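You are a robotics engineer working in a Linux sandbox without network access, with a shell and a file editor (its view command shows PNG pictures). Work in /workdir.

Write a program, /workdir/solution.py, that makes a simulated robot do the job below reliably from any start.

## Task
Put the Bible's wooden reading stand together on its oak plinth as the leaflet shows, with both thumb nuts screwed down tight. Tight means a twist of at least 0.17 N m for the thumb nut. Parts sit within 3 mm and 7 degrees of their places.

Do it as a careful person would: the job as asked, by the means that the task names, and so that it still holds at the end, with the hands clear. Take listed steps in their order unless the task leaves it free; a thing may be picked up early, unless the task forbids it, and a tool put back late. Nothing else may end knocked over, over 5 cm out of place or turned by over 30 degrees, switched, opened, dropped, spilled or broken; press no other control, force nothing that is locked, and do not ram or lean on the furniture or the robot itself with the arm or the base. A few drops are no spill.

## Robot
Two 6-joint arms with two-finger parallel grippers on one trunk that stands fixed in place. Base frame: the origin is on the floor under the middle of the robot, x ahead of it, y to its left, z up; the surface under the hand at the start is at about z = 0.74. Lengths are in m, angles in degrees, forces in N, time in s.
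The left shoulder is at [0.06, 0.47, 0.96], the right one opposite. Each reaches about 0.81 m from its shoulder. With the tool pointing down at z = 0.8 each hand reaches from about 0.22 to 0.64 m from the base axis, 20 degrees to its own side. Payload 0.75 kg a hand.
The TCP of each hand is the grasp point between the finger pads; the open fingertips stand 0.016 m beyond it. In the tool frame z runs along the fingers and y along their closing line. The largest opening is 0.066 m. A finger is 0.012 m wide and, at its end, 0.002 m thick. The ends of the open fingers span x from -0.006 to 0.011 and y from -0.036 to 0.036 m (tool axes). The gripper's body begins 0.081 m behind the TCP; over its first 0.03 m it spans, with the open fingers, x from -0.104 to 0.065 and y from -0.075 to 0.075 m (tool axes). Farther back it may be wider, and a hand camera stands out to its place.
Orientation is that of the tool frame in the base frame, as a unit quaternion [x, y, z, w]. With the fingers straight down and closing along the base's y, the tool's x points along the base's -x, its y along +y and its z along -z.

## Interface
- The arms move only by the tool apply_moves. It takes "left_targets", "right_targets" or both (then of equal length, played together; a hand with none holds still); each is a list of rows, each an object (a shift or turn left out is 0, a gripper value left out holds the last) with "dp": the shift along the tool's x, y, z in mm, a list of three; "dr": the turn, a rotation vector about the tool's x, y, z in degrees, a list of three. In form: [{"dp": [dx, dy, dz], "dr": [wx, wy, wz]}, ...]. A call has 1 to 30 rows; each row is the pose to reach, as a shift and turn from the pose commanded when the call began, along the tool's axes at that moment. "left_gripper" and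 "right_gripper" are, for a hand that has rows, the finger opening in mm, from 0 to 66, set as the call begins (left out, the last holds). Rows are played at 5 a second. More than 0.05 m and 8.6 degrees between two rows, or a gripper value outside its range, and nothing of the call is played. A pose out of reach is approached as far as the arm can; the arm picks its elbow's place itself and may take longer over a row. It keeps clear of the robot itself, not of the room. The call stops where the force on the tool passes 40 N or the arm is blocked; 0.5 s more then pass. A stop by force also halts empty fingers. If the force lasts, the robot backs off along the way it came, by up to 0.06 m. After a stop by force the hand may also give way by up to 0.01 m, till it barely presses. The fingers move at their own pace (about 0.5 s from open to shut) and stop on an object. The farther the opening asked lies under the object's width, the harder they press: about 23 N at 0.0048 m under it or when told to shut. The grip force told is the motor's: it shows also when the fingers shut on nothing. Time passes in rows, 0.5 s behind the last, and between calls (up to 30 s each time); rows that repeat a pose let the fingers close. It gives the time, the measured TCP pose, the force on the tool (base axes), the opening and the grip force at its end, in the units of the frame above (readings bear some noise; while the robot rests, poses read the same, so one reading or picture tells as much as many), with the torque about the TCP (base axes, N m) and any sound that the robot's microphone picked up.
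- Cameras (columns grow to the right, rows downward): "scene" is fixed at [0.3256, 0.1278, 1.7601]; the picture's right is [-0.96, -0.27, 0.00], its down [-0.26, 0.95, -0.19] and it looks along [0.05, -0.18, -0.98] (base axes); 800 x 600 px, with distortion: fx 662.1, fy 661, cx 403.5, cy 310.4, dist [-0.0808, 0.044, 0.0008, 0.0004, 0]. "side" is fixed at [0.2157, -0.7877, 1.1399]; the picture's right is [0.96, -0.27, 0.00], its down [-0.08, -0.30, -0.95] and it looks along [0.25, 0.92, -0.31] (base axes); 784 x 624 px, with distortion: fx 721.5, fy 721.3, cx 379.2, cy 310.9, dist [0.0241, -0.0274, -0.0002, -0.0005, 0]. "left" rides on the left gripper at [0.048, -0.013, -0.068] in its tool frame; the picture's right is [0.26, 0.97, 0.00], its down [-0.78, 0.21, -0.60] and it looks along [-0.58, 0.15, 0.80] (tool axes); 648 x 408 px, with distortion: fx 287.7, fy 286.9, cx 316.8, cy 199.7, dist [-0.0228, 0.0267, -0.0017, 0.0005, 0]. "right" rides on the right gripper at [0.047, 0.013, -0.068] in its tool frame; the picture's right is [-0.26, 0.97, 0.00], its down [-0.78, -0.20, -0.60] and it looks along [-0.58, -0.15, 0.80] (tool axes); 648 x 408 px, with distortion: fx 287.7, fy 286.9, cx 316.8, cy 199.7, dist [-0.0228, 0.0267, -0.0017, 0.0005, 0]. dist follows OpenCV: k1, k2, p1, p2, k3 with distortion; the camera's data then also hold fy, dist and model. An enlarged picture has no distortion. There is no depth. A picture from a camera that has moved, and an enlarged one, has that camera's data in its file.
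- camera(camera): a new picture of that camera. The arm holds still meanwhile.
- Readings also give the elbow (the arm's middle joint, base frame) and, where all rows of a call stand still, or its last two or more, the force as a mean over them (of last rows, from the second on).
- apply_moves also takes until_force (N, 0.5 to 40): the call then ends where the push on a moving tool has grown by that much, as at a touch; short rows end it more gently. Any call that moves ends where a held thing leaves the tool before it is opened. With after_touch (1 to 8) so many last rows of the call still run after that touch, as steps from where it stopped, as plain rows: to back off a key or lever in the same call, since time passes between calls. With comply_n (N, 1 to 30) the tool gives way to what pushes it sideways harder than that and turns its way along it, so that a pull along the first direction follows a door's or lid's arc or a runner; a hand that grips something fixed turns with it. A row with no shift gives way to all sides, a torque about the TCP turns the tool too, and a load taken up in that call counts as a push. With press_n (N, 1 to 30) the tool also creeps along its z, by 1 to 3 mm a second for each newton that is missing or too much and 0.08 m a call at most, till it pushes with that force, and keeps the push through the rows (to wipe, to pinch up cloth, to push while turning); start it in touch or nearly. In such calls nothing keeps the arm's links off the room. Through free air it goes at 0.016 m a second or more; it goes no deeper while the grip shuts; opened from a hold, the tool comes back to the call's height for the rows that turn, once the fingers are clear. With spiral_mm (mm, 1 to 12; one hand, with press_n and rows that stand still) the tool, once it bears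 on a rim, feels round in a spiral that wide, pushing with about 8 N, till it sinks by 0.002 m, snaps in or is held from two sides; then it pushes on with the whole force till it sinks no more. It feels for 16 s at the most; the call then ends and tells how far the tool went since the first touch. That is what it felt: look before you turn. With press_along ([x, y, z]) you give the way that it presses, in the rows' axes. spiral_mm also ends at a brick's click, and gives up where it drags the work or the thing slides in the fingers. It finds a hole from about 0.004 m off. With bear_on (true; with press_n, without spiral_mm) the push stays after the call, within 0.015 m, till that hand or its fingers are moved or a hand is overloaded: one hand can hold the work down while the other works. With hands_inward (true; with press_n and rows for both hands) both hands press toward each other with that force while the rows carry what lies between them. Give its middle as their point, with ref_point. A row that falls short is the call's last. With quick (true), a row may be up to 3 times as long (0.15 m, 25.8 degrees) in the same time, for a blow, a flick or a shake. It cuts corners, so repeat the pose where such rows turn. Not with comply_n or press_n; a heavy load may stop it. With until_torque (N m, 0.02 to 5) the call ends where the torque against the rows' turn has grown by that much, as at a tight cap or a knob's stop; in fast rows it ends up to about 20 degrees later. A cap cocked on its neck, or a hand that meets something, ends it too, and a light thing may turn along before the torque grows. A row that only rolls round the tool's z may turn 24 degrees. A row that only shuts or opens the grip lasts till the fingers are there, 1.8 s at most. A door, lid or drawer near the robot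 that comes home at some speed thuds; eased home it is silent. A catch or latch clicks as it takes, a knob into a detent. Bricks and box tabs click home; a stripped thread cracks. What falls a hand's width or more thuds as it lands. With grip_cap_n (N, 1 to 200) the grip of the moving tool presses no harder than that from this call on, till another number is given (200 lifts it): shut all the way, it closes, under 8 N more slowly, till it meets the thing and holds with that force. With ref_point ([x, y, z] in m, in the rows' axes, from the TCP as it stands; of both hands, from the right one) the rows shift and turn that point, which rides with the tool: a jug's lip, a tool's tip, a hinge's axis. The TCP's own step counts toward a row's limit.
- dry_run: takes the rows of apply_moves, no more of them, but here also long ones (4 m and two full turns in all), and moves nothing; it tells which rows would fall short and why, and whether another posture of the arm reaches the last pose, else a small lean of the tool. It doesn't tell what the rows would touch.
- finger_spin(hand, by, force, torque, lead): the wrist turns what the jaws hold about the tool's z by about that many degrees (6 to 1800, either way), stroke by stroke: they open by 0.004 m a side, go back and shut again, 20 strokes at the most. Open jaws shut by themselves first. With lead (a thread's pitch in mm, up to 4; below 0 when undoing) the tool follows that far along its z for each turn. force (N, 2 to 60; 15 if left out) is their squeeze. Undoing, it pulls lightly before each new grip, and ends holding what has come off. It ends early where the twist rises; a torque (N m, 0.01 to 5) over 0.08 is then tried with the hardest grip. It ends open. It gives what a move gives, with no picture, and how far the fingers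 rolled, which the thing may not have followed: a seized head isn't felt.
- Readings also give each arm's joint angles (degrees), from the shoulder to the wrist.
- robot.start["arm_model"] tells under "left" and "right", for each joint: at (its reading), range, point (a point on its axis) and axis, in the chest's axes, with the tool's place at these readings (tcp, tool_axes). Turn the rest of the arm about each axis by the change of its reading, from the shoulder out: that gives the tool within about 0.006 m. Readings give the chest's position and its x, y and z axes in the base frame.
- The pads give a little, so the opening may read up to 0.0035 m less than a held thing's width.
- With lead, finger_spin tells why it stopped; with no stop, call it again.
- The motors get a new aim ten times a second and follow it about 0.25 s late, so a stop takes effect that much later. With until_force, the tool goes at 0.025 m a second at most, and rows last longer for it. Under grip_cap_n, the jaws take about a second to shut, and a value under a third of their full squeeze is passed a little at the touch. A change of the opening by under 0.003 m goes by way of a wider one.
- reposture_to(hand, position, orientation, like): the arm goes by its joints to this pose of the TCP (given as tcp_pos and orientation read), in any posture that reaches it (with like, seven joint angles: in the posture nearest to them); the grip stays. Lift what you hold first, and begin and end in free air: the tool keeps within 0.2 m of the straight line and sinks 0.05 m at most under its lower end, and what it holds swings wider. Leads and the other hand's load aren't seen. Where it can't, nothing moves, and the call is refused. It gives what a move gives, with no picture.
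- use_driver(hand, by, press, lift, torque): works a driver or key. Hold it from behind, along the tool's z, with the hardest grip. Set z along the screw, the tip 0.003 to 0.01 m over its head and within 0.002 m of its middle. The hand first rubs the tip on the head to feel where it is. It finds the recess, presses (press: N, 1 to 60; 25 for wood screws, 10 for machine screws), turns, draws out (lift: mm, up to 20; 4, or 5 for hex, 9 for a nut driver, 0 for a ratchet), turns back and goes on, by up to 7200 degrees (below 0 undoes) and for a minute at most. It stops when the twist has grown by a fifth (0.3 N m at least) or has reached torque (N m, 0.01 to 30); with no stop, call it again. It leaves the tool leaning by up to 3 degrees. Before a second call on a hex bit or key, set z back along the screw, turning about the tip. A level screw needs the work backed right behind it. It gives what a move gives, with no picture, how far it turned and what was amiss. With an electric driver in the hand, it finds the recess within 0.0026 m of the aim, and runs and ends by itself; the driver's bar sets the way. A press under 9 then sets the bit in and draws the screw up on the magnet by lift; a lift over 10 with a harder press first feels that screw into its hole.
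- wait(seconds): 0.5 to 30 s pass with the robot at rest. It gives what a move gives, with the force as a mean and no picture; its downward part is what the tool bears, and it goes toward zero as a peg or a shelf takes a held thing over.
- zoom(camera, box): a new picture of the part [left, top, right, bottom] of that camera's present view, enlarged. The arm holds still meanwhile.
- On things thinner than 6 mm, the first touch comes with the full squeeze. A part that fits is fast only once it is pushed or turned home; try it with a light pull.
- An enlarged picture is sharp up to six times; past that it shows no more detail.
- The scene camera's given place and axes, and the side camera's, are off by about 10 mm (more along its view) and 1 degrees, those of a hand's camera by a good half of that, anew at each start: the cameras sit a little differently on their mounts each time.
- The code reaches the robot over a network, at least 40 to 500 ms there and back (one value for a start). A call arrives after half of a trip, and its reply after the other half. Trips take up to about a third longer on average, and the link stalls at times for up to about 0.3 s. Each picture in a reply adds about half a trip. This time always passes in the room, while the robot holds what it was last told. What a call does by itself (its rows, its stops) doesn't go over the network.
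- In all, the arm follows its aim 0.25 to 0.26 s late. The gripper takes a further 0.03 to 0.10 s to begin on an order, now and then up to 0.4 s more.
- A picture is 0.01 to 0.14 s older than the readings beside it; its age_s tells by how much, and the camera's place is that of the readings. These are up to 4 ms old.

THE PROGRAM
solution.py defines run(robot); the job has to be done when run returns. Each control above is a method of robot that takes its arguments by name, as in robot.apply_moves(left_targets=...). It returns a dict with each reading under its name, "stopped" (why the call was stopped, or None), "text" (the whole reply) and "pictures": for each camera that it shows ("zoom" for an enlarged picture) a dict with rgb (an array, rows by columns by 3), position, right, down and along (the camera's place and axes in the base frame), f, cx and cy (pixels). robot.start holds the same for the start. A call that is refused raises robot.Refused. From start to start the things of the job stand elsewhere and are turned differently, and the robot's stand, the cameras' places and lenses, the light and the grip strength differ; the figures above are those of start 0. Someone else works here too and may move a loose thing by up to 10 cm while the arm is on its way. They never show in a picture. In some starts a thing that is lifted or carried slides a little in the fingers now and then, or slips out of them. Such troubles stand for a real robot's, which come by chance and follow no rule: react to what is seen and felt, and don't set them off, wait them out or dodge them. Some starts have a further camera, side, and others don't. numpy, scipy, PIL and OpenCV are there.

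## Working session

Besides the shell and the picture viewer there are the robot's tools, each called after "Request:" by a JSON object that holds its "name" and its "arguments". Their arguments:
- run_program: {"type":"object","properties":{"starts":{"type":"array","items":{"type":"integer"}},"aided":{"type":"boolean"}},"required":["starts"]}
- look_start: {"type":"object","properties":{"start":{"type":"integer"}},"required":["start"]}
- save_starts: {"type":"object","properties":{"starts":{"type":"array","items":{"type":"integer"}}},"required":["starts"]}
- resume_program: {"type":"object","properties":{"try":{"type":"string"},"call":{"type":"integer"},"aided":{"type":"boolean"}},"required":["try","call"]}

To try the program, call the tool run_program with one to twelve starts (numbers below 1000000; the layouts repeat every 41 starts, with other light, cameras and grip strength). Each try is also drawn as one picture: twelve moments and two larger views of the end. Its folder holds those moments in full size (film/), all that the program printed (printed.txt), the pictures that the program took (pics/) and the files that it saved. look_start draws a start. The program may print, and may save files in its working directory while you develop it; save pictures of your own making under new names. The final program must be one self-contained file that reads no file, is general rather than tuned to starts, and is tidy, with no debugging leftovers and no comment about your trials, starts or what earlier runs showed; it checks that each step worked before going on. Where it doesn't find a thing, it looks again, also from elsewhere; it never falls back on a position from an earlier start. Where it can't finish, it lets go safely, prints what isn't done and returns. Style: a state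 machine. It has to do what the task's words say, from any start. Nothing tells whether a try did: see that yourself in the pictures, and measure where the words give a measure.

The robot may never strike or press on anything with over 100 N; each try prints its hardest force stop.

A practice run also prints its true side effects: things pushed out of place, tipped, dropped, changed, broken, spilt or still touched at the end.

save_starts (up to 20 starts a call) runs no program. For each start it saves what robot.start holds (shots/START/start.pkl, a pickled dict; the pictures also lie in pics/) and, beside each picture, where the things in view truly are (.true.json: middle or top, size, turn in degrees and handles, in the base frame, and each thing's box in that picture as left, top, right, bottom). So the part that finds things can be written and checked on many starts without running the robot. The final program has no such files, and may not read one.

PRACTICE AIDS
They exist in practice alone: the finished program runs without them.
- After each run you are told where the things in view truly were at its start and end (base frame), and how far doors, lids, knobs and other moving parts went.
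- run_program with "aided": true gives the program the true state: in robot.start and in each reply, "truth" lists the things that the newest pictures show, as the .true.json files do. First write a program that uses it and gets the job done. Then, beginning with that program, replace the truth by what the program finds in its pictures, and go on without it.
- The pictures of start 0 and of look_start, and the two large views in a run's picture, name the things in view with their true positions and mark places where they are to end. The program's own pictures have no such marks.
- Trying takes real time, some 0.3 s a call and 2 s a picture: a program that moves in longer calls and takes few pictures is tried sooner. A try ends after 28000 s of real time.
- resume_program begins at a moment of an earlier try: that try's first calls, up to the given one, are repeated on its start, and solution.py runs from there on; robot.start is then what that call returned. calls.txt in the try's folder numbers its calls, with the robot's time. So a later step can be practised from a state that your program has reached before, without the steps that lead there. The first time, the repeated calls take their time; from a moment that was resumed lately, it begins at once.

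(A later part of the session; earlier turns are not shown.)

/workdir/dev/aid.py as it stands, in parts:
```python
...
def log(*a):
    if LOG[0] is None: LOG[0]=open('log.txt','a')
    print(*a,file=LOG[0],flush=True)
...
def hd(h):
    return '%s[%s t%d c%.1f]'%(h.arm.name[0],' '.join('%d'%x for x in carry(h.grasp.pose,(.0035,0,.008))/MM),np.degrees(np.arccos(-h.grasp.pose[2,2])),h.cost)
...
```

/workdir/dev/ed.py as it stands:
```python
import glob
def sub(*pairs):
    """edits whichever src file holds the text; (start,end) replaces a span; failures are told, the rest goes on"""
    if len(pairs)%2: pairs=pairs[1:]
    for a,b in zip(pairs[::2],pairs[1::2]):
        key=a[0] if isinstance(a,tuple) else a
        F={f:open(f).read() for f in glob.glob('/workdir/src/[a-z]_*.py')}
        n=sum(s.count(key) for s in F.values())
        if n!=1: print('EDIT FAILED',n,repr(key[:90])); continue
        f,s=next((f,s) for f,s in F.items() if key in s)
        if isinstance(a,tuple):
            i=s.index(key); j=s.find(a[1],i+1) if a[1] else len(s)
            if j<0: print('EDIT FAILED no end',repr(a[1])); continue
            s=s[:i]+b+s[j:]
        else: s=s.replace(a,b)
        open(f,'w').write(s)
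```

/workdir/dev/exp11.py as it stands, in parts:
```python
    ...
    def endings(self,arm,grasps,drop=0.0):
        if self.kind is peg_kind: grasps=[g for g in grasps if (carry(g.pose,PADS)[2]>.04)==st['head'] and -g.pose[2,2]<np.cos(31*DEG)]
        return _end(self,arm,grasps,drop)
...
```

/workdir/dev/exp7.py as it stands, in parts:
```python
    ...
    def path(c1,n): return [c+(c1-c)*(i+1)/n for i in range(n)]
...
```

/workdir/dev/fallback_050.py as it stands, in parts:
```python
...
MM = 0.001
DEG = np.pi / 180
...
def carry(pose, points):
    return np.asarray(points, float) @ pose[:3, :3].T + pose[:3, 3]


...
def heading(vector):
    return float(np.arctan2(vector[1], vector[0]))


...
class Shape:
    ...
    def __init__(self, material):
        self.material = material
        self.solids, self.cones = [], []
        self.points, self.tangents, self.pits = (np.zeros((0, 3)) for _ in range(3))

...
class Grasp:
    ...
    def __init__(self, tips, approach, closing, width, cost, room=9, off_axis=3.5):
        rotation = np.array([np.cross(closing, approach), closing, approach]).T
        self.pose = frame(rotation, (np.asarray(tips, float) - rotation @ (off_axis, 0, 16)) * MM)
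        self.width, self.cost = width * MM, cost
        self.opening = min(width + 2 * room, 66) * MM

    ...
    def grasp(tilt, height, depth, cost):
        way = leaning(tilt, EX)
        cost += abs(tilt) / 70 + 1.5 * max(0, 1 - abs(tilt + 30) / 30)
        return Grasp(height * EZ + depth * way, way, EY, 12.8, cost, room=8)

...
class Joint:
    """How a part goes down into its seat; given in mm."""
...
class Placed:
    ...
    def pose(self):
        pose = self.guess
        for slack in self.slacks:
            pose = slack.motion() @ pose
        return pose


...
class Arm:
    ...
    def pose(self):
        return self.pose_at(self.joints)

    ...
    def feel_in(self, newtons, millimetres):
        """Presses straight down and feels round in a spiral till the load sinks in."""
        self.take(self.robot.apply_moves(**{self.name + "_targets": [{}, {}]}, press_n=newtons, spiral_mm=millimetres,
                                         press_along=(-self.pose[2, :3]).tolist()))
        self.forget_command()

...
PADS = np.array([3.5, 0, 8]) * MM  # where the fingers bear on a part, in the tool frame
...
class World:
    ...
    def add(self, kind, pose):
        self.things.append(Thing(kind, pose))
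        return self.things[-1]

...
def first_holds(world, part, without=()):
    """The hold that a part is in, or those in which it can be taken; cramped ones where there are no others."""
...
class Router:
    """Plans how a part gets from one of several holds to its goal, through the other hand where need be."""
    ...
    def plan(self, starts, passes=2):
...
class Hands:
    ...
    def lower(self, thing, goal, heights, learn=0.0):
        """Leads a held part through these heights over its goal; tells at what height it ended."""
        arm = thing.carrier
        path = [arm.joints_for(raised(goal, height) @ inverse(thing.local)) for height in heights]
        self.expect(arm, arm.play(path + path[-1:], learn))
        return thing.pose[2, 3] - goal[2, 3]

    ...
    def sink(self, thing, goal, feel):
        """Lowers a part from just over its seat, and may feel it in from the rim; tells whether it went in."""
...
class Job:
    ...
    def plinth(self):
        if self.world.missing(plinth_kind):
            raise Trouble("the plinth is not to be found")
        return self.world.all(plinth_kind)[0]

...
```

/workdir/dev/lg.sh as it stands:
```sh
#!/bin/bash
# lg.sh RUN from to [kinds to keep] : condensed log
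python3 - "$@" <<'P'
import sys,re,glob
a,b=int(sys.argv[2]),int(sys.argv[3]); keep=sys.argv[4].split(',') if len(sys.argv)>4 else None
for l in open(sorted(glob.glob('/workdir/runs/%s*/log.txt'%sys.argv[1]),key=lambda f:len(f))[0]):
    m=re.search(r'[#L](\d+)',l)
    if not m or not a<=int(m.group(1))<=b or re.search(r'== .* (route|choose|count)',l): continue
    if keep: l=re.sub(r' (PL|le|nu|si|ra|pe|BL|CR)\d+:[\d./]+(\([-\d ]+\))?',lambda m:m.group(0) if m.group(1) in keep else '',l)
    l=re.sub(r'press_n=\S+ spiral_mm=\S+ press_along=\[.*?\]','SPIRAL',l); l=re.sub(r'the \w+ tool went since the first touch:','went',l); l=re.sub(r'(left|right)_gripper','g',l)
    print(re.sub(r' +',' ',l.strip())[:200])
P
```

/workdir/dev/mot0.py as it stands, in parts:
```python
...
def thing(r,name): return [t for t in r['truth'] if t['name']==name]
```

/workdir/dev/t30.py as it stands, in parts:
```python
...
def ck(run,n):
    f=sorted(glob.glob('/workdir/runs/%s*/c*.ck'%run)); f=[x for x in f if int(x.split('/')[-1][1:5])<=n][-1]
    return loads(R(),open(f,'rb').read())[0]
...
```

Request:
{"name": "run_program", "arguments": {"starts": [94,96,87,98,100,103], "aided": true}}

```text
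start 94: the program ran to its end; ended at 1734 s after 979 calls; force stops 2, the hardest at 40 N; side effects: st peg0 is still touched; picture: runs/053_start94/film.png
truly, at the start (base frame, m): oak plinth middle [0.519, -0.123, 0.762], turned -82.0 degrees; notched side middle [0.581, 0.13, 0.816], turned -90.0 degrees; page peg middle [0.552, 0.195, 0.775], turned -90.0 degrees; notched side middle [0.581, 0.07, 0.816], turned -90.0 degrees; page peg middle [0.608, 0.195, 0.775], turned -90.0 degrees; round rail middle [0.309, 0.134, 0.76], turned -85.0 degrees; round rail middle [0.538, 0.291, 0.748], turned 169.0 degrees; round rail middle [0.404, 0.142, 0.76], turned -85.0 degrees; ledge bar middle [0.384, -0.107, 0.747], turned -89.0 degrees; thumb nut middle [0.246, -0.24, 0.747], turned 36.0 degrees; thumb nut middle [0.308, -0.221, 0.747], turned -122.0 degrees; rail cradle middle [0.357, 0.138, 0.75], turned -85.0 degrees; pillar middle [0.454, 0.359, 0.786], turned -90.0 degrees; wash basin middle [0.377, 0.359, 0.757], turned -90.0 degrees; bronze altar middle [0.303, 0.359, 0.758], turned -97.0 degrees; basin rest middle [0.377, 0.359, 0.747], turned -90.0 degrees
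truly, at the end (base frame, m): oak plinth middle [0.391, -0.226, 0.762], turned -103.0 degrees; notched side middle [0.581, 0.13, 0.816], turned -90.0 degrees; page peg middle [0.342, -0.171, 0.82], turned 2.0 degrees; notched side middle [0.581, 0.07, 0.816], turned -90.0 degrees; page peg middle [0.608, 0.195, 0.775], turned -90.0 degrees; round rail middle [0.309, 0.134, 0.76], turned -85.0 degrees; round rail middle [0.538, 0.291, 0.748], turned 169.0 degrees; round rail middle [0.404, 0.142, 0.76], turned -85.0 degrees; ledge bar middle [0.335, -0.213, 0.766], turned -103.0 degrees; thumb nut middle [0.311, -0.312, 0.78], turned -91.0 degrees; thumb nut middle [0.357, -0.113, 0.78], turned -134.0 degrees; bread table middle [0.34, 0.56, 0.758], turned -94.0 degrees; lampstand middle [0.34, 0.49, 0.767], turned -84.0 degrees; basin foot middle [0.34, 0.425, 0.754], turned -90.0 degrees; rail cradle middle [0.357, 0.138, 0.75], turned -85.0 degrees; tin lid middle [0.565, -0.39, 0.749], turned 90.0 degrees
The thumb nut is tight at 0.36 N m.
The thumb nut is tight at 0.32 N m.
#506 hand_over: Trouble: the left hand does not get to the page peg
#728 hand_over: Trouble: the left arm was stopped in row 15 (left hand): the force on the tool passed its limit at 40 N (the readings are from after the stop); the commanded pose is now the measured one
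#730 recover: Trouble: the left arm was stopped in row 3 (left hand): the force on the tool passed its limit at 40 N (the readings are from after the stop); the commanded pose is now the measured one
#751 lay_down: Trouble: the left camera does not show the page peg where it should be
#915 insert: Trouble: the page peg has slid in the fingers

start 96: the program ran to its end; ended at 1954 s after 1057 calls; force stops 0; side effects: st peg0 is still touched; picture: runs/053_start96/film.png
truly, at the start (base frame, m): oak plinth middle [0.535, -0.274, 0.762], turned 90.0 degrees; notched side middle [0.536, 0.056, 0.816], turned -80.0 degrees; page peg middle [0.496, 0.115, 0.775], turned -80.0 degrees; notched side middle [0.546, -0.003, 0.816], turned -80.0 degrees; page peg middle [0.551, 0.125, 0.775], turned -80.0 degrees; round rail middle [0.274, 0.024, 0.748], turned 90.0 degrees; round rail middle [0.306, -0.347, 0.748], turned 113.0 degrees; round rail middle [0.421, 0.023, 0.76], turned -90.0 degrees; ledge bar middle [0.383, -0.295, 0.747], turned -100.0 degrees; thumb nut middle [0.364, -0.119, 0.747], turned -10.0 degrees; thumb nut middle [0.252, 0.0, 0.747], turned 143.0 degrees; rail cradle middle [0.373, 0.023, 0.75], turned -90.0 degrees; parts block middle [0.534, 0.061, 0.749], turned -80.0 degrees; wash basin middle [0.377, 0.259, 0.757], turned -90.0 degrees; bronze altar middle [0.303, 0.259, 0.758], turned -97.0 degrees; pillar middle [0.454, 0.259, 0.786], turned -90.0 degrees
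truly, at the end (base frame, m): oak plinth middle [0.423, -0.304, 0.762], turned 87.0 degrees; notched side middle [0.536, 0.056, 0.816], turned -80.0 degrees; page peg middle [0.476, -0.354, 0.826], turned 179.0 degrees; notched side middle [0.546, -0.003, 0.816], turned -80.0 degrees; page peg middle [0.551, 0.125, 0.775], turned -80.0 degrees; round rail middle [0.274, 0.024, 0.748], turned 90.0 degrees; round rail middle [0.304, -0.24, 0.748], turned -90.0 degrees; round rail middle [0.421, 0.023, 0.76], turned -90.0 degrees; ledge bar middle [0.481, -0.307, 0.766], turned 86.0 degrees; thumb nut middle [0.475, -0.409, 0.78], turned 82.0 degrees; thumb nut middle [0.486, -0.205, 0.78], turned -14.0 degrees; tin lid middle [0.565, -0.49, 0.749], turned 90.0 degrees; bread tin middle [0.655, -0.49, 0.755], turned -90.0 degrees; flask cap middle [0.565, -0.565, 0.748], turned 90.0 degrees; juice flask middle [0.655, -0.565, 0.779], turned -90.0 degrees; footed plate middle [0.732, -0.453, 0.756], turned -90.0 degrees
#111 pick: Trouble: the right camera does not show the ledge bar where it should be
The thumb nut is tight at 0.35 N m.
#288 insert: Trouble: the thumb nut has slid in the fingers
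The thumb nut is tight at 0.25 N m.
#764 hand_over: Trouble: the left camera does not show the page peg where it should be
#777 hand_over: Trouble: the left camera does not show the page peg where it should be
#790 hand_over: Trouble: the left camera does not show the page peg where it should be
#938 insert: Trouble: the page peg has slid in the fingers
#981 insert: Trouble: the page peg has slid in the fingers
#1048 insert: Trouble: the page peg has slid in the fingers

start 87: the program ran to its end; ended at 1719 s after 950 calls; force stops 0; side effects: st peg0 is still touched; picture: runs/053_start87/film.png
truly, at the start (base frame, m): oak plinth middle [0.494, -0.103, 0.762], turned 90.0 degrees; notched side middle [0.538, 0.168, 0.816], turned -104.0 degrees; page peg middle [0.525, 0.238, 0.775], turned -104.0 degrees; notched side middle [0.523, 0.11, 0.816], turned -104.0 degrees; page peg middle [0.58, 0.225, 0.775], turned -104.0 degrees; round rail middle [0.332, -0.055, 0.748], turned -95.0 degrees; round rail middle [0.354, 0.184, 0.76], turned -87.0 degrees; round rail middle [0.402, 0.186, 0.76], turned -87.0 degrees; ledge bar middle [0.375, -0.11, 0.747], turned -88.0 degrees; thumb nut middle [0.274, -0.247, 0.747], turned 41.0 degrees; thumb nut middle [0.281, -0.167, 0.747], turned -130.0 degrees; rail cradle middle [0.354, 0.184, 0.75], turned -87.0 degrees; bronze altar middle [0.303, 0.359, 0.758], turned -97.0 degrees; wash basin middle [0.377, 0.359, 0.757], turned -90.0 degrees; pillar middle [0.454, 0.359, 0.786], turned -90.0 degrees; parts block middle [0.538, 0.173, 0.749], turned -104.0 degrees
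truly, at the end (base frame, m): oak plinth middle [0.376, -0.217, 0.762], turned 86.0 degrees; notched side middle [0.538, 0.168, 0.816], turned -104.0 degrees; page peg middle [0.43, -0.264, 0.816], turned -110.0 degrees; notched side middle [0.523, 0.11, 0.816], turned -104.0 degrees; page peg middle [0.58, 0.225, 0.775], turned -104.0 degrees; round rail middle [0.386, -0.577, 0.748], turned 179.0 degrees; round rail middle [0.354, 0.184, 0.76], turned -87.0 degrees; round rail middle [0.402, 0.186, 0.76], turned -87.0 degrees; ledge bar middle [0.435, -0.221, 0.766], turned 86.0 degrees; thumb nut middle [0.442, -0.119, 0.78], turned 12.0 degrees; thumb nut middle [0.426, -0.323, 0.78], turned -41.0 degrees; tin lid middle [0.565, -0.39, 0.749], turned 90.0 degrees; flask cap middle [0.565, -0.465, 0.748], turned 90.0 degrees; bread table middle [0.34, 0.56, 0.758], turned -94.0 degrees; lampstand middle [0.34, 0.49, 0.767], turned -84.0 degrees; bread tin middle [0.655, -0.39, 0.755], turned -90.0 degrees
#63 approach: Trouble: the right camera does not show the round rail where it should be
The thumb nut is tight at 0.33 N m.
The thumb nut is tight at 0.32 N m.
#868 insert: Trouble: the page peg has slid in the fingers

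start 98: the program ran to its end; ended at 1617 s after 899 calls; force stops 0; side effects: st peg0 is still touched; picture: runs/053_start98/film.png
truly, at the start (base frame, m): oak plinth middle [0.548, -0.241, 0.762], turned -85.0 degrees; notched side middle [0.563, 0.087, 0.816], turned -102.0 degrees; page peg middle [0.548, 0.157, 0.775], turned -102.0 degrees; notched side middle [0.55, 0.028, 0.816], turned -102.0 degrees; page peg middle [0.603, 0.145, 0.775], turned -102.0 degrees; round rail middle [0.34, 0.085, 0.76], turned -101.0 degrees; round rail middle [0.387, 0.076, 0.76], turned -101.0 degrees; round rail middle [0.434, 0.066, 0.76], turned -101.0 degrees; ledge bar middle [0.362, -0.27, 0.747], turned -68.0 degrees; thumb nut middle [0.277, -0.095, 0.747], turned 130.0 degrees; thumb nut middle [0.267, -0.343, 0.747], turned 164.0 degrees; bread table middle [0.34, 0.46, 0.758], turned -94.0 degrees; tabernacle base middle [0.495, 0.487, 0.749], turned -90.0 degrees; lampstand middle [0.34, 0.39, 0.767], turned -84.0 degrees; basin foot middle [0.34, 0.325, 0.754], turned -90.0 degrees; tabernacle leaflet middle [0.734, 0.487, 0.873], turned -90.0 degrees
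truly, at the end (base frame, m): oak plinth middle [0.454, -0.289, 0.762], turned -86.0 degrees; notched side middle [0.563, 0.087, 0.816], turned -102.0 degrees; page peg middle [0.4, 0.01, 0.857], turned -90.0 degrees; notched side middle [0.55, 0.028, 0.816], turned -102.0 degrees; page peg middle [0.603, 0.144, 0.775], turned -102.0 degrees; round rail middle [0.34, 0.085, 0.76], turned -101.0 degrees; round rail middle [0.387, 0.076, 0.76], turned -101.0 degrees; round rail middle [0.434, 0.066, 0.76], turned -101.0 degrees; ledge bar middle [0.397, -0.293, 0.766], turned 94.0 degrees; thumb nut middle [0.389, -0.191, 0.78], turned 56.0 degrees; thumb nut middle [0.404, -0.395, 0.78], turned 51.0 degrees; rail cradle middle [0.387, 0.076, 0.75], turned -101.0 degrees; parts block middle [0.563, 0.092, 0.749], turned -102.0 degrees; pillar middle [0.454, 0.259, 0.786], turned -90.0 degrees; wash basin middle [0.377, 0.259, 0.757], turned -90.0 degrees; basin rest middle [0.377, 0.259, 0.747], turned -90.0 degrees
#41 approach: Trouble: the right camera does not show the ledge bar where it should be
The thumb nut is tight at 0.32 N m.
The thumb nut is tight at 0.34 N m.
#838 insert: Trouble: the page peg does not go into its place

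start 100: the program ran to its end; ended at 1152 s after 784 calls; force stops 0; side effects: st peg0 is still touched; picture: runs/053_start100/film.png
truly, at the start (base frame, m): oak plinth middle [0.552, -0.153, 0.762], turned -88.0 degrees; notched side middle [0.605, 0.154, 0.816], turned -75.0 degrees; page peg middle [0.56, 0.209, 0.775], turned -75.0 degrees; notched side middle [0.62, 0.095, 0.816], turned -75.0 degrees; page peg middle [0.615, 0.223, 0.775], turned -75.0 degrees; round rail middle [0.481, 0.289, 0.748], turned -180.0 degrees; round rail middle [0.327, 0.084, 0.748], turned -83.0 degrees; round rail middle [0.48, 0.126, 0.76], turned -95.0 degrees; ledge bar middle [0.412, -0.098, 0.747], turned -97.0 degrees; thumb nut middle [0.327, -0.148, 0.747], turned 93.0 degrees; thumb nut middle [0.316, 0.006, 0.747], turned -80.0 degrees; rail cradle middle [0.432, 0.13, 0.75], turned -95.0 degrees; bronze altar middle [0.353, 0.359, 0.758], turned -97.0 degrees; wash basin middle [0.427, 0.359, 0.757], turned -90.0 degrees; basin rest middle [0.427, 0.359, 0.747], turned -90.0 degrees; pillar middle [0.504, 0.359, 0.786], turned -90.0 degrees
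truly, at the end (base frame, m): oak plinth middle [0.424, -0.262, 0.762], turned -87.0 degrees; notched side middle [0.605, 0.154, 0.816], turned -75.0 degrees; page peg middle [0.365, -0.22, 0.821], turned 9.0 degrees; notched side middle [0.62, 0.095, 0.816], turned -75.0 degrees; page peg middle [0.615, 0.223, 0.775], turned -75.0 degrees; round rail middle [0.481, 0.289, 0.748], turned -180.0 degrees; round rail middle [0.327, 0.084, 0.748], turned -83.0 degrees; round rail middle [0.48, 0.126, 0.76], turned -95.0 degrees; ledge bar middle [0.367, -0.264, 0.766], turned 93.0 degrees; thumb nut middle [0.361, -0.163, 0.78], turned 11.0 degrees; thumb nut middle [0.372, -0.367, 0.78], turned -37.0 degrees; bread table middle [0.39, 0.56, 0.758], turned -94.0 degrees; lampstand middle [0.39, 0.49, 0.767], turned -84.0 degrees; basin foot middle [0.39, 0.425, 0.754], turned -90.0 degrees; tin lid middle [0.615, -0.39, 0.749], turned 90.0 degrees; bronze altar middle [0.353, 0.359, 0.758], turned -97.0 degrees
The thumb nut is tight at 0.35 N m.
#249 insert: Trouble: the thumb nut has slid in the fingers
The thumb nut is tight at 0.32 N m.

start 103: the program ran to its end; ended at 1360 s after 907 calls; force stops 0; side effects: st peg1 is still touched; picture: runs/053_start103/film.png
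truly, at the start (base frame, m): oak plinth middle [0.562, -0.265, 0.762], turned 94.0 degrees; notched side middle [0.591, 0.04, 0.816], turned -90.0 degrees; page peg middle [0.562, 0.105, 0.775], turned -90.0 degrees; notched side middle [0.591, -0.02, 0.816], turned -90.0 degrees; page peg middle [0.618, 0.105, 0.775], turned -90.0 degrees; round rail middle [0.534, 0.197, 0.748], turned -6.0 degrees; round rail middle [0.42, 0.045, 0.76], turned -90.0 degrees; round rail middle [0.324, -0.04, 0.748], turned 82.0 degrees; ledge bar middle [0.437, -0.237, 0.747], turned -89.0 degrees; thumb nut middle [0.374, -0.246, 0.747], turned -87.0 degrees; thumb nut middle [0.312, -0.337, 0.747], turned -151.0 degrees; bread table middle [0.39, 0.46, 0.758], turned -94.0 degrees; tabernacle base middle [0.545, 0.487, 0.749], turned -90.0 degrees; lampstand middle [0.39, 0.39, 0.767], turned -84.0 degrees; basin foot middle [0.39, 0.325, 0.754], turned -90.0 degrees
truly, at the end (base frame, m): oak plinth middle [0.477, -0.308, 0.762], turned 90.0 degrees; notched side middle [0.591, 0.04, 0.816], turned -90.0 degrees; page peg middle [0.561, -0.456, 0.747], turned -16.0 degrees; notched side middle [0.591, -0.02, 0.816], turned -90.0 degrees; page peg middle [0.536, -0.351, 0.816], turned 180.0 degrees; round rail middle [0.534, 0.197, 0.748], turned -6.0 degrees; round rail middle [0.42, 0.045, 0.76], turned -90.0 degrees; round rail middle [0.324, -0.04, 0.748], turned 82.0 degrees; ledge bar middle [0.535, -0.307, 0.766], turned 90.0 degrees; thumb nut middle [0.535, -0.206, 0.78], turned 130.0 degrees; thumb nut middle [0.536, -0.41, 0.78], turned 140.0 degrees; tin lid middle [0.615, -0.49, 0.749], turned 90.0 degrees; bread tin middle [0.705, -0.49, 0.755], turned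 -90.0 degrees; flask cap middle [0.615, -0.565, 0.748], turned 90.0 degrees; footed plate middle [0.782, -0.453, 0.756], turned -90.0 degrees; juice flask middle [0.705, -0.565, 0.779], turned -90.0 degrees
The thumb nut is tight at 0.32 N m.
The thumb nut is tight at 0.31 N m.
#498 insert: Trouble: the page peg has slid in the fingers
#592 insert: Trouble: the page peg has slid in the fingers
#614 lay_down: Trouble: the right camera does not show the page peg where it should be
```

```bash
cd /workdir/runs; cp ../dev/fallback_050.py ../solution.py; for d in 053*; do echo $d; grep -h "^PEG" $d/log.txt; done
```

```text
053_start100
PEG C r body t57- bias0.8 tries1 in est0.4 foot0 tilt2 #386
PEG A r body t61- bias0.8 tries1 in est0.0 foot0 tilt3 #403
PEG B r body t59- bias0.8 tries1 in est-0.5 foot0 tilt1 #419
PEG C r body t61- bias1.3 tries1 in est-0.8 foot0 tilt3 #435
PEG A r body t62- bias1.6 tries1 in est-0.1 foot0 tilt5 #450
PEG B r body t58- bias1.3 tries6 in est1.2 foot0 tilt1 #522
PEG C r body t55- bias0.8 tries1 in est0.5 foot0 tilt1 #540
PEG A r body t55- bias1.4 tries1 in est0.8 foot1 tilt2 #556
PEG B r body t55- bias1.2 tries1 in est0.5 foot1 tilt1 #573
PEG C r head t34- bias1.6 tries1 in est-1.0 foot0 tilt1 #646
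PEG A r head t37- bias1.4 tries1 in est-1.4 foot0 tilt1 #664
PEG B r head t37- bias0.9 tries1 in est-1.2 foot0 tilt1 #680
PEG C r head t38- bias1.4 tries1 in est-1.1 foot0 tilt1 #697
PEG A r head t39- bias0.9 tries1 in est-1.0 foot0 tilt2 #714
PEG B r head t41- bias1.2 tries1 in est-0.8 foot0 tilt1 #730
PEG C r head t43- bias0.9 tries1 in est-1.0 foot0 tilt1 #746
PEG A r head t45- bias0.9 tries1 in est-0.6 foot0 tilt2 #763
PEG B r head t49- bias1.3 tries1 in est-0.2 foot0 tilt3 #782
053_start103
PEG C r head t46+ bias1.7 tries1 in est1.7 foot0 tilt3 #381
PEG A r head t44+ bias1.9 tries1 in est0.5 foot0 tilt2 #398
PEG B r head t45+ bias1.3 tries2 in est0.7 foot0 tilt1 #429
PEG C r head t39+ bias0.6 tries1 in est0.9 foot0 tilt3 #449
PEG A r head t42+ bias1.4 tries1 in est0.7 foot0 tilt1 #467
PEG B r head t42+ bias1.7 tries2 has slid in the f est13.4 foot13 tilt0 #498
PEG C r head t34- bias1.5 tries1 in est-0.0 foot0 tilt2 #559
PEG A r head t35- bias1.3 tries1 in est0.5 foot0 tilt2 #575
PEG B r head t35- bias1.8 tries1 has slid in the f est29.5 foot28 tilt8 #592
PEG C r body t46+ bias1.5 tries1 in est0.4 foot0 tilt1 #686
PEG A r body t47+ bias0.8 tries1 in est1.0 foot0 tilt1 #705
PEG B r body t47+ bias0.7 tries1 in est1.6 foot0 tilt2 #721
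PEG C r body t50+ bias1.0 tries1 in est1.3 foot0 tilt1 #740
PEG A r body t52- bias1.9 tries1 in est0.2 foot0 tilt2 #791
PEG B r body t53- bias1.2 tries2 in est0.2 foot0 tilt1 #819
PEG C r body t55- bias0.9 tries1 in est-2.5 foot0 tilt1 #837
PEG A r body t64- bias0.8 tries1 in est-0.2 foot0 tilt7 #855
PEG B r body t52- bias1.9 tries1 in est0.3 foot0 tilt2 #905
053_start87
PEG C r body t46+ bias1.8 tries3 in est-0.6 foot0 tilt1 #442
PEG A r body t51- bias1.3 tries1 in est0.3 foot0 tilt2 #496
PEG B r body t52- bias0.9 tries1 in est-0.3 foot0 tilt3 #512
PEG C r body t53- bias1.8 tries1 in est0.8 foot0 tilt2 #529
PEG A r body t52- bias1.2 tries1 in est0.1 foot0 tilt1 #545
PEG B r body t54- bias1.1 tries2 in est3.3 foot3 tilt2 #571
PEG C r body t58- bias0.7 tries1 in est-0.3 foot0 tilt1 #622
PEG A r body t58- bias1.3 tries1 in est-0.8 foot0 tilt1 #638
PEG B r body t58- bias1.1 tries1 in est-0.7 foot0 tilt1 #656
PEG C r head t56+ bias1.3 tries1 in est0.8 foot0 tilt2 #697
PEG A r head t60+ bias1.8 tries1 in est0.6 foot0 tilt2 #713
PEG B r head t63+ bias1.3 tries1 in est-0.3 foot0 tilt0 #732
PEG C r head t64+ bias0.9 tries1 in est0.1 foot0 tilt1 #747
PEG A r head t34- bias0.7 tries1 in est0.7 foot0 tilt2 #797
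PEG B r head t36- bias1.1 tries2 in est1.4 foot0 tilt2 #824
PEG C r head t37- bias0.7 tries1 in est0.5 foot0 tilt2 #841
PEG A r head t36- bias1.6 tries2 has slid in the f est18.8 foot16 tilt15 #868
PEG B r head t36- bias1.0 tries1 in est-0.1 foot0 tilt0 #948
053_start94
PEG B r body t53- bias0.6 tries1 in est1.8 foot1 tilt1 #360
PEG C r body t52- bias0.7 tries1 in est1.9 foot1 tilt1 #381
PEG A r body t51- bias1.2 tries1 in est1.8 foot1 tilt1 #398
PEG B r body t50- bias1.1 tries4 in est1.2 foot1 tilt1 #450
PEG C r body t54- bias1.3 tries3 in est2.8 foot2 tilt0 #491
PEG A r body t53- bias1.9 tries1 in est2.4 foot2 tilt3 #528
PEG B r body t59- bias1.5 tries1 in est1.2 foot0 tilt2 #603
PEG C r body t59- bias1.9 tries1 in est1.3 foot0 tilt2 #621
PEG A r body t61- bias1.5 tries1 in est1.3 foot0 tilt1 #641
PEG B l head t56+ bias0.7 tries1 in est-3.9 foot0 tilt5 #676
PEG C l head t55+ bias0.8 tries1 in est0.7 foot0 tilt1 #696
PEG A l head t52+ bias0.7 tries2 in est2.2 foot0 tilt5 #724
PEG B r head t35- bias0.7 tries1 in est-0.0 foot0 tilt1 #849
PEG C r head t36- bias1.4 tries1 in est-0.1 foot0 tilt1 #867
PEG A r head t38- bias1.9 tries1 in est-0.2 foot0 tilt2 #883
PEG B r head t39- bias1.4 tries2 has slid in the f est15.8 foot16 tilt4 #915
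PEG C r head t41- bias1.8 tries3 in est-1.8 foot0 tilt3 #961
PEG A r head t46- bias1.4 tries1 in est-1.0 foot0 tilt3 #977
053_start96
PEG C r body t52- bias1.0 tries1 in est-3.2 foot0 tilt2 #456
PEG A r body t58- bias0.7 tries1 in est-0.9 foot0 tilt2 #472
PEG B r body t57- bias1.3 tries1 in est-0.9 foot0 tilt2 #491
PEG C r body t59- bias1.5 tries1 in est-0.7 foot0 tilt3 #509
PEG A r body t60- bias1.9 tries1 in est0.6 foot0 tilt3 #524
PEG B r body t60- bias1.1 tries3 in est0.4 foot0 tilt6 #560
PEG C r body t46- bias1.1 tries2 in est-0.3 foot0 tilt4 #651
PEG A r body t48- bias1.8 tries1 in est0.3 foot1 tilt7 #667
PEG B r body t51- bias1.1 tries2 in est1.3 foot1 tilt10 #696
PEG C r head t56+ bias1.6 tries3 in est3.6 foot10 tilt26 #757
PEG A r head t35- bias0.9 tries1 in est-0.2 foot0 tilt2 #865
PEG B r head t37- bias1.7 tries1 in est-0.1 foot0 tilt3 #882
PEG C r head t38- bias1.3 tries1 in est-0.2 foot0 tilt2 #901
PEG A r head t40- bias1.4 tries1 in est0.6 foot0 tilt2 #919
PEG B r head t38- bias1.8 tries1 has slid in the f est18.1 foot17 tilt2 #938
PEG C r head t39- bias0.9 tries1 in est-0.2 foot0 tilt2 #963
PEG A r head t42- bias1.2 tries1 has slid in the f est16.9 foot15 tilt15 #981
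PEG B r head t36- bias1.6 tries2 has slid in the f est17.3 foot17 tilt3 #1048
053_start98
PEG C r head t34- bias1.5 tries1 in est0.1 foot0 tilt0 #373
PEG A r head t35- bias0.7 tries1 in est0.3 foot0 tilt0 #423
PEG B r head t37- bias1.0 tries1 in est0.6 foot0 tilt0 #441
PEG C r head t39- bias1.2 tries1 in est0.9 foot0 tilt1 #460
PEG A r head t42- bias0.8 tries1 in est1.5 foot0 tilt2 #478
PEG B r head t45- bias0.8 tries1 in est1.5 foot0 tilt2 #495
PEG C r head t49- bias1.7 tries2 in est1.1 foot0 tilt1 #522
PEG A r head t49- bias0.7 tries1 in est0.6 foot0 tilt3 #541
PEG B r head t50- bias0.8 tries1 in est-0.3 foot0 tilt2 #560
PEG C r body t52- bias1.7 tries1 in est-0.1 foot0 tilt5 #631
PEG A r body t58- bias1.7 tries1 in est0.3 foot0 tilt6 #647
PEG B r body t59- bias1.2 tries1 in est-0.4 foot0 tilt6 #666
PEG C r body t60- bias1.5 tries1 in est-0.9 foot0 tilt5 #682
PEG A r body t61- bias1.2 tries1 in est0.9 foot0 tilt6 #698
PEG B r body t61- bias1.4 tries1 in est0.2 foot0 tilt5 #713
PEG C r body t60- bias0.7 tries1 in est0.3 foot0 tilt4 #732
PEG A r body t61- bias0.7 tries1 in est1.8 foot0 tilt4 #750
PEG B r body t64- bias1.7 tries8 does not go into  est15.0 foot12 tilt2 #838
```

```bash
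cd /workdir/dev; ./lg.sh 053_start94 722 735 pe | cut -c1-250; cat t30.py | head -30
```

```text
#722 1262s n2 l [ 345.3 -186.6 815. ] F[-4 10 -1] o9.5 tz0.13
#723 1281s n2 l [ 345.5 -190.3 805.2] F[ 1 -6 11] o9.5 tz-0.23 SPIRAL went [-0.0004, -0.0013, -0.0005]
SINK #723 pe True [0.7 3.6 7.7] [ 0.7 -6. 2.4]
FIH #724 pe [-4.3 0.5 -5.6] [-0.4 -7.7 -0.6] err [13. 13. 2.]
SITS #724 pe True [-0.1 1.6 2.2]
PEG A l head t52+ bias0.7 tries2 in est2.2 foot0 tilt5 #724
#725 1283s n5 l [ 345.1 -181.3 805.8] F[ 6 -16 -1] o9.5 tz0.17
L726 l ok 1.2s pe21:0.79/0.7(14 9 2) HOLD p[ 9.3 0.1 41.1] r[ -0.36 -125.78 0.92]
== #726 1283s/1305s hand_over pe r[1 0 21 t130 c6.8] at p[382.5 -18.6 869.1] r[ -82.89 -66.04 -129.09]
#727 1288s n3 l [ 346.2 -171.2 806.3] F[ 4 -10 -2] o9.5 tz0.23
#728 1292s n28 l [ 367.8 -127. 807.3] F[-6 8 2] o9.7 tz-0.09 stopped in row 15 (left hand): the force on the tool passed its limit at 40 N (the readings are from after the stop)
!! #728 TROUBLE the left arm was stopped in row 15 (left hand): the force on the tool passed its limit at 40 N (the readings are from after the stop); the commanded pose is now the measured one
== #728 1292s/1317s recover pe
#729 1293s n3 l [ 363.8 -121.9 808.4] F[ 14 -22 -13] o9.7 tz0.13
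#730 1295s n3 l [ 364.2 -121.8 809.1] F[ 0 -1 0] o9.7 tz-0.14 stopped in row 3 (left hand): the force on the tool passed its limit at 40 N (the readings are from after the stop)
!! #730 TROUBLE the left arm was stopped in row 3 (left hand): the force on the tool passed its limit at 40 N (the readings are from after the stop); the commanded pose is now the measured one
== #730 1295s/1322s recover pe
#731 1296s n3 l [ 360.8 -115.7 810.3] F[ 13 -20 -14] o9.7 tz0.10
#732 1298s n3 l [ 360.1 -115. 810.3] F[ 17 -25 -16] o9.7 tz0.17
FIH #733 pe [3.4 0.1 5.7] [-0. 10. -0.1] err [13. 9. 2.]
== #733 1298s/1328s search pe
L735 S NO 2.6s
from aid import *
class R: Refused=KeyError; truth=None
def ck(run,n):
    f=sorted(glob.glob('/workdir/runs/%s*/c*.ck'%run)); f=[x for x in f if int(x.split('/')[-1][1:5])<=n][-1]
    return loads(R(),open(f,'rb').read())[0]
if __name__=='__main__':
    job=ck('044_start83',254); job.make_way(); job.choose(); w=job.world; p=job.part
    print(desc(p.pose), desc(job.plinth.pose), desc(job.plinth.pose@job.goal), stretch(w.right,job.plinth.pose))
    starts=first_holds(w,p); print([hd(h) for h in starts[:40]])
    r=Router(w,p,job.plinth.pose@job.goal)
    for a in w.arms: print(a.name,[hd(h) for h in r.endings(a,p.kind.grasps).values()])
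    t=time.time(); pl=r.plan(starts,2); print(pl and (hd(pl.hold),hd(pl.taker),pl.cost),time.time()-t)
    ends=sorted((hold for arm in w.arms for hold in r.endings(arm, p.kind.grasps).values()),key=lambda hold: hold.cost)
    for g in p.kind.grasps:
        m=Hold(g.cost,w.left,g,np.eye(4))
        pl=r.passing([m],ends); print(hd(m),'->',pl and pl.cost, [any(hands_clear(m,e._replace(way=way)) for way in p.kind.alike) for e in ends])
```

```bash
cd /workdir/dev; cat > /tmp/e.py <<'E'
from ed import sub
sub('''    def __init__(self, entry, home=4.8, play=12, stride=3.5, lag=3, spirals=(), asides=AROUND):''','''    def __init__(self, entry, home=4.8, play=12, stride=3.5, lag=3, spirals=0, asides=AROUND):''')
sub('''        aims = np.array([(0, 0), (0, 0), *asides]) * MM  # where it is tried, from where its seat is seen
        self.tries = list(itertools.zip_longest(aims, spirals))  # and in how wide a spiral it may be felt in there
''','''        self.spirals = spirals  # in how many tries it may be felt in
        self.aims = np.array([(0, 0), (0, 0), *asides]) * MM  # where it is tried, from where its seat is seen
''')
sub('''joint=Joint(12, spirals=[3.5] * 2), seen_from_above=True,''','''joint=Joint(12, spirals=2), seen_from_above=True,''')
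sub('''joint=Joint(12, spirals=[1.2] * 8), spare_grasps=lengthwise''','''joint=Joint(12, spirals=2), spare_grasps=lengthwise''')
sub('''        for count, (aim, spiral) in enumerate(joint.tries):''','''        for count, aim in enumerate(joint.aims):''')
sub('''self.sink(thing, goal, spiral)''','''self.sink(thing, goal, count < joint.spirals)''')
sub('''    def sink(self, thing, goal, spiral):''','''    def sink(self, thing, goal, feel):''')
sub('''                if spiral:
                    self.lower(thing, goal, [height - MM])
                    thing.carrier.feel_in(7, spiral)''','''                if feel:
                    self.lower(thing, goal, [height - MM])
                    thing.carrier.feel_in(7, 3.5)''')
sub('''def lengthwise_peg_grasps():''','''def by_head(grasp):
    """Whether a grasp has a peg by its round head, where it tips over more easily than by its body."""
    return grasp.pose[2, 3] + 0.008 * grasp.pose[2, 2] > 0.04


def lengthwise_peg_grasps():''')
sub('''if carry(hold.grasp.pose, PADS)[2] < 0.04]''','''if not by_head(hold.grasp)]''')
sub('''    def __init__(self, world, thing, goal):
        self.world, self.kind, self.goal = world, thing.kind, goal
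''','''    def __init__(self, world, thing, goal, choosy):
        self.world, self.kind, self.goal = world, thing.kind, goal
        self.head_cost = 8 * (choosy and thing.kind is peg_kind)
''')
sub('''        return {hold.grasp: hold for hold in reversed(found)}

    def direct''','''        return {hold.grasp: hold._replace(cost=hold.cost + self.head_cost * by_head(hold.grasp))
                for hold in reversed(found)}

    def direct''')
sub('''Router(world, part, self.plinth.pose @ self.goal)''','''Router(world, part, self.plinth.pose @ self.goal, choosy=self.states < 14)''')
E
./py /tmp/e.py; awk 'length>120{print FILENAME": "FNR}' ../src/*.py; cat ../src/[a-z]_*.py | diff - fallback_050.py
cat > t36.py <<'E'
from t30 import *
for d in sorted(glob.glob('/workdir/runs/04[1-9]*')+glob.glob('/workdir/runs/038*')):
    if not os.path.exists(d+'/log.txt'): continue
    seen=set()
    for l in open(d+'/log.txt'):
        if l.startswith('==') and ' approach pe' in l:
            n=int(l.split()[1][1:])
            try:
                job=ck(os.path.basename(d)+'/../'+os.path.basename(d),n); w=job.world; p=job.part
                if p.kind is not peg_kind or job.goal is None or job.step in seen: continue
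                seen.add(job.step)
                starts=first_holds(w,p); o=[]
                for ch in (False,True):
                    t=time.time(); r=Router(w,p,job.plinth.pose@job.goal,ch); pl=r.plan(starts,2)
                    o.append(('%s%s %.1f'%(hd(pl.hold),'>'+hd(pl.taker) if pl.taker else '',pl.cost) if pl else 'NONE')+' %.0fs'%(time.time()-t))
                if o[0].rsplit(' ',1)[0]!=o[1].rsplit(' ',1)[0] or ' 53 ' in o[1].split('>')[-1]: print(d[14:],job.step,'yaw%d'%(heading(job.plinth.pose[:3,0])/DEG),' | '.join(o),flush=True)
                else: print('.',end='')
            except Exception as e: print(d[14:],n,'ERR',repr(e)[:80])
E
time ./py t36.py
```

```text
465,469d464
< def by_head(grasp):
<     """Whether a grasp has a peg by its round head, where it tips over more easily than by its body."""
<     return grasp.pose[2, 3] + 0.008 * grasp.pose[2, 2] > 0.04
< 
< 
1819c1814
<     def __init__(self, world, thing, goal, choosy):
---
>     def __init__(self, world, thing, goal):
1821d1815
<         self.head_cost = 8 * (choosy and thing.kind is peg_kind)
1831,1832c1825
<         return {hold.grasp: hold._replace(cost=hold.cost + self.head_cost * by_head(hold.grasp))
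<                 for hold in reversed(found)}
---
>         return {hold.grasp: hold for hold in reversed(found)}
1975c1968
<         low = [hold for hold in first_holds(world, peg) if not by_head(hold.grasp)]
---
>         low = [hold for hold in first_holds(world, peg) if carry(hold.grasp.pose, PADS)[2] < 0.04]
2402c2395
<         """What ranks the parts for a step: one on the plinth comes first, then a loose one, which may roll away."""
---
>         """What ranks the parts for a step: one that lies on the plinth comes first."""
2405c2398
<         return beside, least_cost(first_holds(self.world, part)) + 10 * distance + 8 * (part.carrier is not None)
---
>         return beside, least_cost(first_holds(self.world, part)) + 10 * distance
2419c2412
<             router = Router(world, part, self.plinth.pose @ self.goal, choosy=self.states < 14)
---
>             router = Router(world, part, self.plinth.pose @ self.goal)
038_start14 8 yaw89 r[-2 0 53 t48 c4.4] 9.5 2s | r[-2 0 53 t48 c4.4] 17.5 2s
038_start14 9 yaw88 l[-1 0 23 t58 c2.2]>r[1 0 53 t35 c4.7] 7.2 1s | l[-1 0 23 t58 c2.2]>r[1 0 53 t35 c12.7] 15.2 2s
038_start21 8 yaw92 l[-1 0 23 t52 c1.8]>r[-2 0 53 t58 c5.6] 7.4 2s | l[-1 0 23 t52 c1.8]>r[-2 0 53 t58 c13.6] 15.4 2s
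038_start21 9 yaw92 l[-1 0 23 t58 c3.0]>r[1 0 53 t35 c4.6] 7.6 1s | l[-1 0 23 t58 c3.0]>r[1 0 53 t35 c12.6] 15.6 2s
..038_start46 8 yaw90 l[-1 0 23 t52 c1.2]>r[2 0 53 t58 c4.7] 6.2 1s | l[-1 0 23 t52 c1.2]>r[2 0 53 t58 c12.7] 14.2 2s
.........041_start60 8 yaw-96 l[-1 0 23 t52 c1.2]>r[2 0 53 t58 c4.3] 5.5 2s | l[-1 0 53 t35 c3.2]>r[1 0 23 t48 c2.5] 5.7 2s
..042_start62 8 yaw91 l[-1 0 23 t48 c1.2]>r[4 0 54 t58 c5.8] 7.0 1s | l[-1 0 23 t48 c1.2]>r[4 0 54 t58 c13.8] 15.0 2s
042_start62 9 yaw91 l[-1 0 23 t58 c2.9]>r[1 0 53 t35 c4.7] 7.6 2s | l[-1 0 23 t58 c2.9]>r[1 0 53 t35 c12.7] 15.6 2s
...........042_start69 9 yaw-93 l[-2 0 53 t48 c3.5] 8.7 1s | l[-1 0 53 t35 c3.2]>r[1 0 23 t48 c2.7] 6.2 1s
043_start62 8 yaw93 l[-1 0 23 t52 c1.8]>r[2 0 53 t58 c4.7] 6.7 1s | l[-4 0 54 t58 c5.3]>r[-1 0 23 t48 c2.4] 7.8 1s
043_start62 9 yaw93 l[-3 0 23 t52 c2.7]>r[2 0 53 t48 c4.9] 7.9 1s | l[-3 0 23 t52 c2.7]>r[2 0 53 t48 c12.9] 15.9 1s
..043_start70 8 yaw-90 l[-1 0 23 t52 c1.2]>r[2 0 53 t58 c4.2] 5.3 2s | l[-1 0 53 t35 c3.2]>r[1 0 23 t48 c2.2] 5.7 2s
................044_start78 9 yaw-94 l[-1 0 23 t52 c1.3]>r[2 0 53 t58 c4.2] 5.8 2s | l[-1 0 53 t35 c3.2]>r[1 0 23 t48 c2.5] 6.0 1s
044_start79 8 yaw84 l[-1 0 23 t52 c1.2]>r[2 0 53 t58 c4.3] 6.2 2s | l[-1 0 53 t35 c3.2]>r[1 0 23 t48 c2.5] 6.3 1s
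044_start79 9 yaw84 l[-1 0 23 t52 c1.2]>r[-2 0 53 t58 c5.0] 6.1 1s | l[-4 0 54 t58 c5.3]>r[-1 0 23 t48 c2.6] 8.2 1s
..........
real	3m25.762s
user	3m24.924s
sys	0m0.391s
```

```bash
cd /workdir/dev; cat > t37.py <<'E'
from t30 import *
for d in ('038_start14','038_start21','038_start46','042_start62','043_start62'):
    seen=set()
    for l in open('/workdir/runs/'+d+'/log.txt'):
        if l.startswith('==') and ' approach pe' in l:
            job=ck(d,int(l.split()[1][1:])); w=job.world; p=job.part
            if p.kind is not peg_kind or job.goal is None or job.step in seen: continue
            seen.add(job.step); starts=first_holds(w,p); r=Router(w,p,job.plinth.pose@job.goal,True)
            print(d,job.step,'peg',p.pose[:3,3].round(3),'goal',r.goal[:3,3].round(3),'head starts',[hd(h) for h in starts if by_head(h.grasp)][:2],'body ends',[hd(h) for a in w.arms for h in sorted(r.endings(a,p.kind.grasps).values(),key=lambda h:h.cost) if not by_head(h.grasp)][:3])
E
./py t37.py
```

```text
038_start14 8 peg [0.471 0.127 0.747] goal [ 0.514 -0.349  0.761] head starts ['l[0 0 54 t0 c2.7]', 'l[0 0 54 t0 c2.7]'] body ends ['r[0 0 24 t0 c0.2]', 'r[0 0 24 t19 c0.6]', 'r[0 0 25 t0 c1.2]']
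038_start14 9 peg [0.527 0.136 0.746] goal [ 0.515 -0.266  0.761] head starts ['l[-1 0 54 t19 c2.8]', 'l[-1 0 54 t19 c2.8]'] body ends ['r[0 0 24 t0 c0.2]', 'r[0 0 24 t19 c1.0]', 'r[0 0 25 t0 c1.2]']
038_start21 8 peg [0.568 0.097 0.746] goal [ 0.551 -0.366  0.761] head starts ['l[-1 0 54 t19 c2.9]', 'l[-1 0 54 t19 c2.9]'] body ends ['r[0 0 24 t0 c0.2]', 'r[0 0 24 t19 c0.6]', 'r[0 0 25 t0 c1.2]']
038_start21 9 peg [0.625 0.097 0.747] goal [ 0.548 -0.282  0.761] head starts ['l[-1 0 53 t35 c3.2]', 'l[-1 0 53 t35 c3.2]'] body ends ['r[0 0 24 t0 c0.2]', 'r[0 0 24 t19 c1.1]', 'r[0 0 25 t0 c1.2]']
038_start46 8 peg [0.525 0.235 0.746] goal [ 0.472 -0.264  0.761] head starts ['l[0 0 54 t0 c2.5]', 'l[0 0 54 t0 c2.5]'] body ends ['r[0 0 24 t0 c0.2]', 'r[0 0 24 t19 c0.6]', 'r[-1 0 24 t35 c1.1]']
038_start46 9 peg [0.58  0.22  0.746] goal [ 0.47  -0.18   0.761] head starts ['l[-1 0 54 t19 c2.8]', 'l[-1 0 54 t19 c2.9]'] body ends ['r[0 0 24 t0 c0.2]', 'r[0 0 24 t19 c0.8]', 'r[0 0 25 t0 c1.2]']
042_start62 8 peg [0.579 0.096 0.747] goal [ 0.551 -0.386  0.761] head starts ['l[-1 0 54 t19 c2.9]', 'l[-1 0 54 t19 c2.9]'] body ends ['r[0 0 24 t0 c0.2]', 'r[0 0 24 t19 c0.6]', 'r[0 0 25 t0 c1.2]']
042_start62 9 peg [0.637 0.097 0.746] goal [ 0.547 -0.302  0.761] head starts ['l[-1 0 53 t35 c3.2]', 'l[-1 0 53 t35 c3.2]'] body ends ['r[0 0 24 t0 c0.2]', 'r[0 0 24 t19 c0.7]', 'r[0 0 25 t0 c1.2]']
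043_start62 8 peg [0.562 0.104 0.746] goal [ 0.525 -0.35   0.761] head starts ['l[-1 0 54 t19 c2.8]', 'l[-1 0 54 t19 c2.9]'] body ends ['r[0 0 24 t0 c0.2]', 'r[0 0 24 t19 c0.6]', 'r[-1 0 24 t35 c1.1]']
043_start62 9 peg [0.62  0.106 0.746] goal [ 0.521 -0.266  0.761] head starts ['l[-1 0 53 t35 c3.2]', 'l[-1 0 53 t35 c3.3]'] body ends ['r[0 0 24 t0 c0.2]', 'r[0 0 24 t19 c0.7]', 'r[0 0 25 t0 c1.2]']
```

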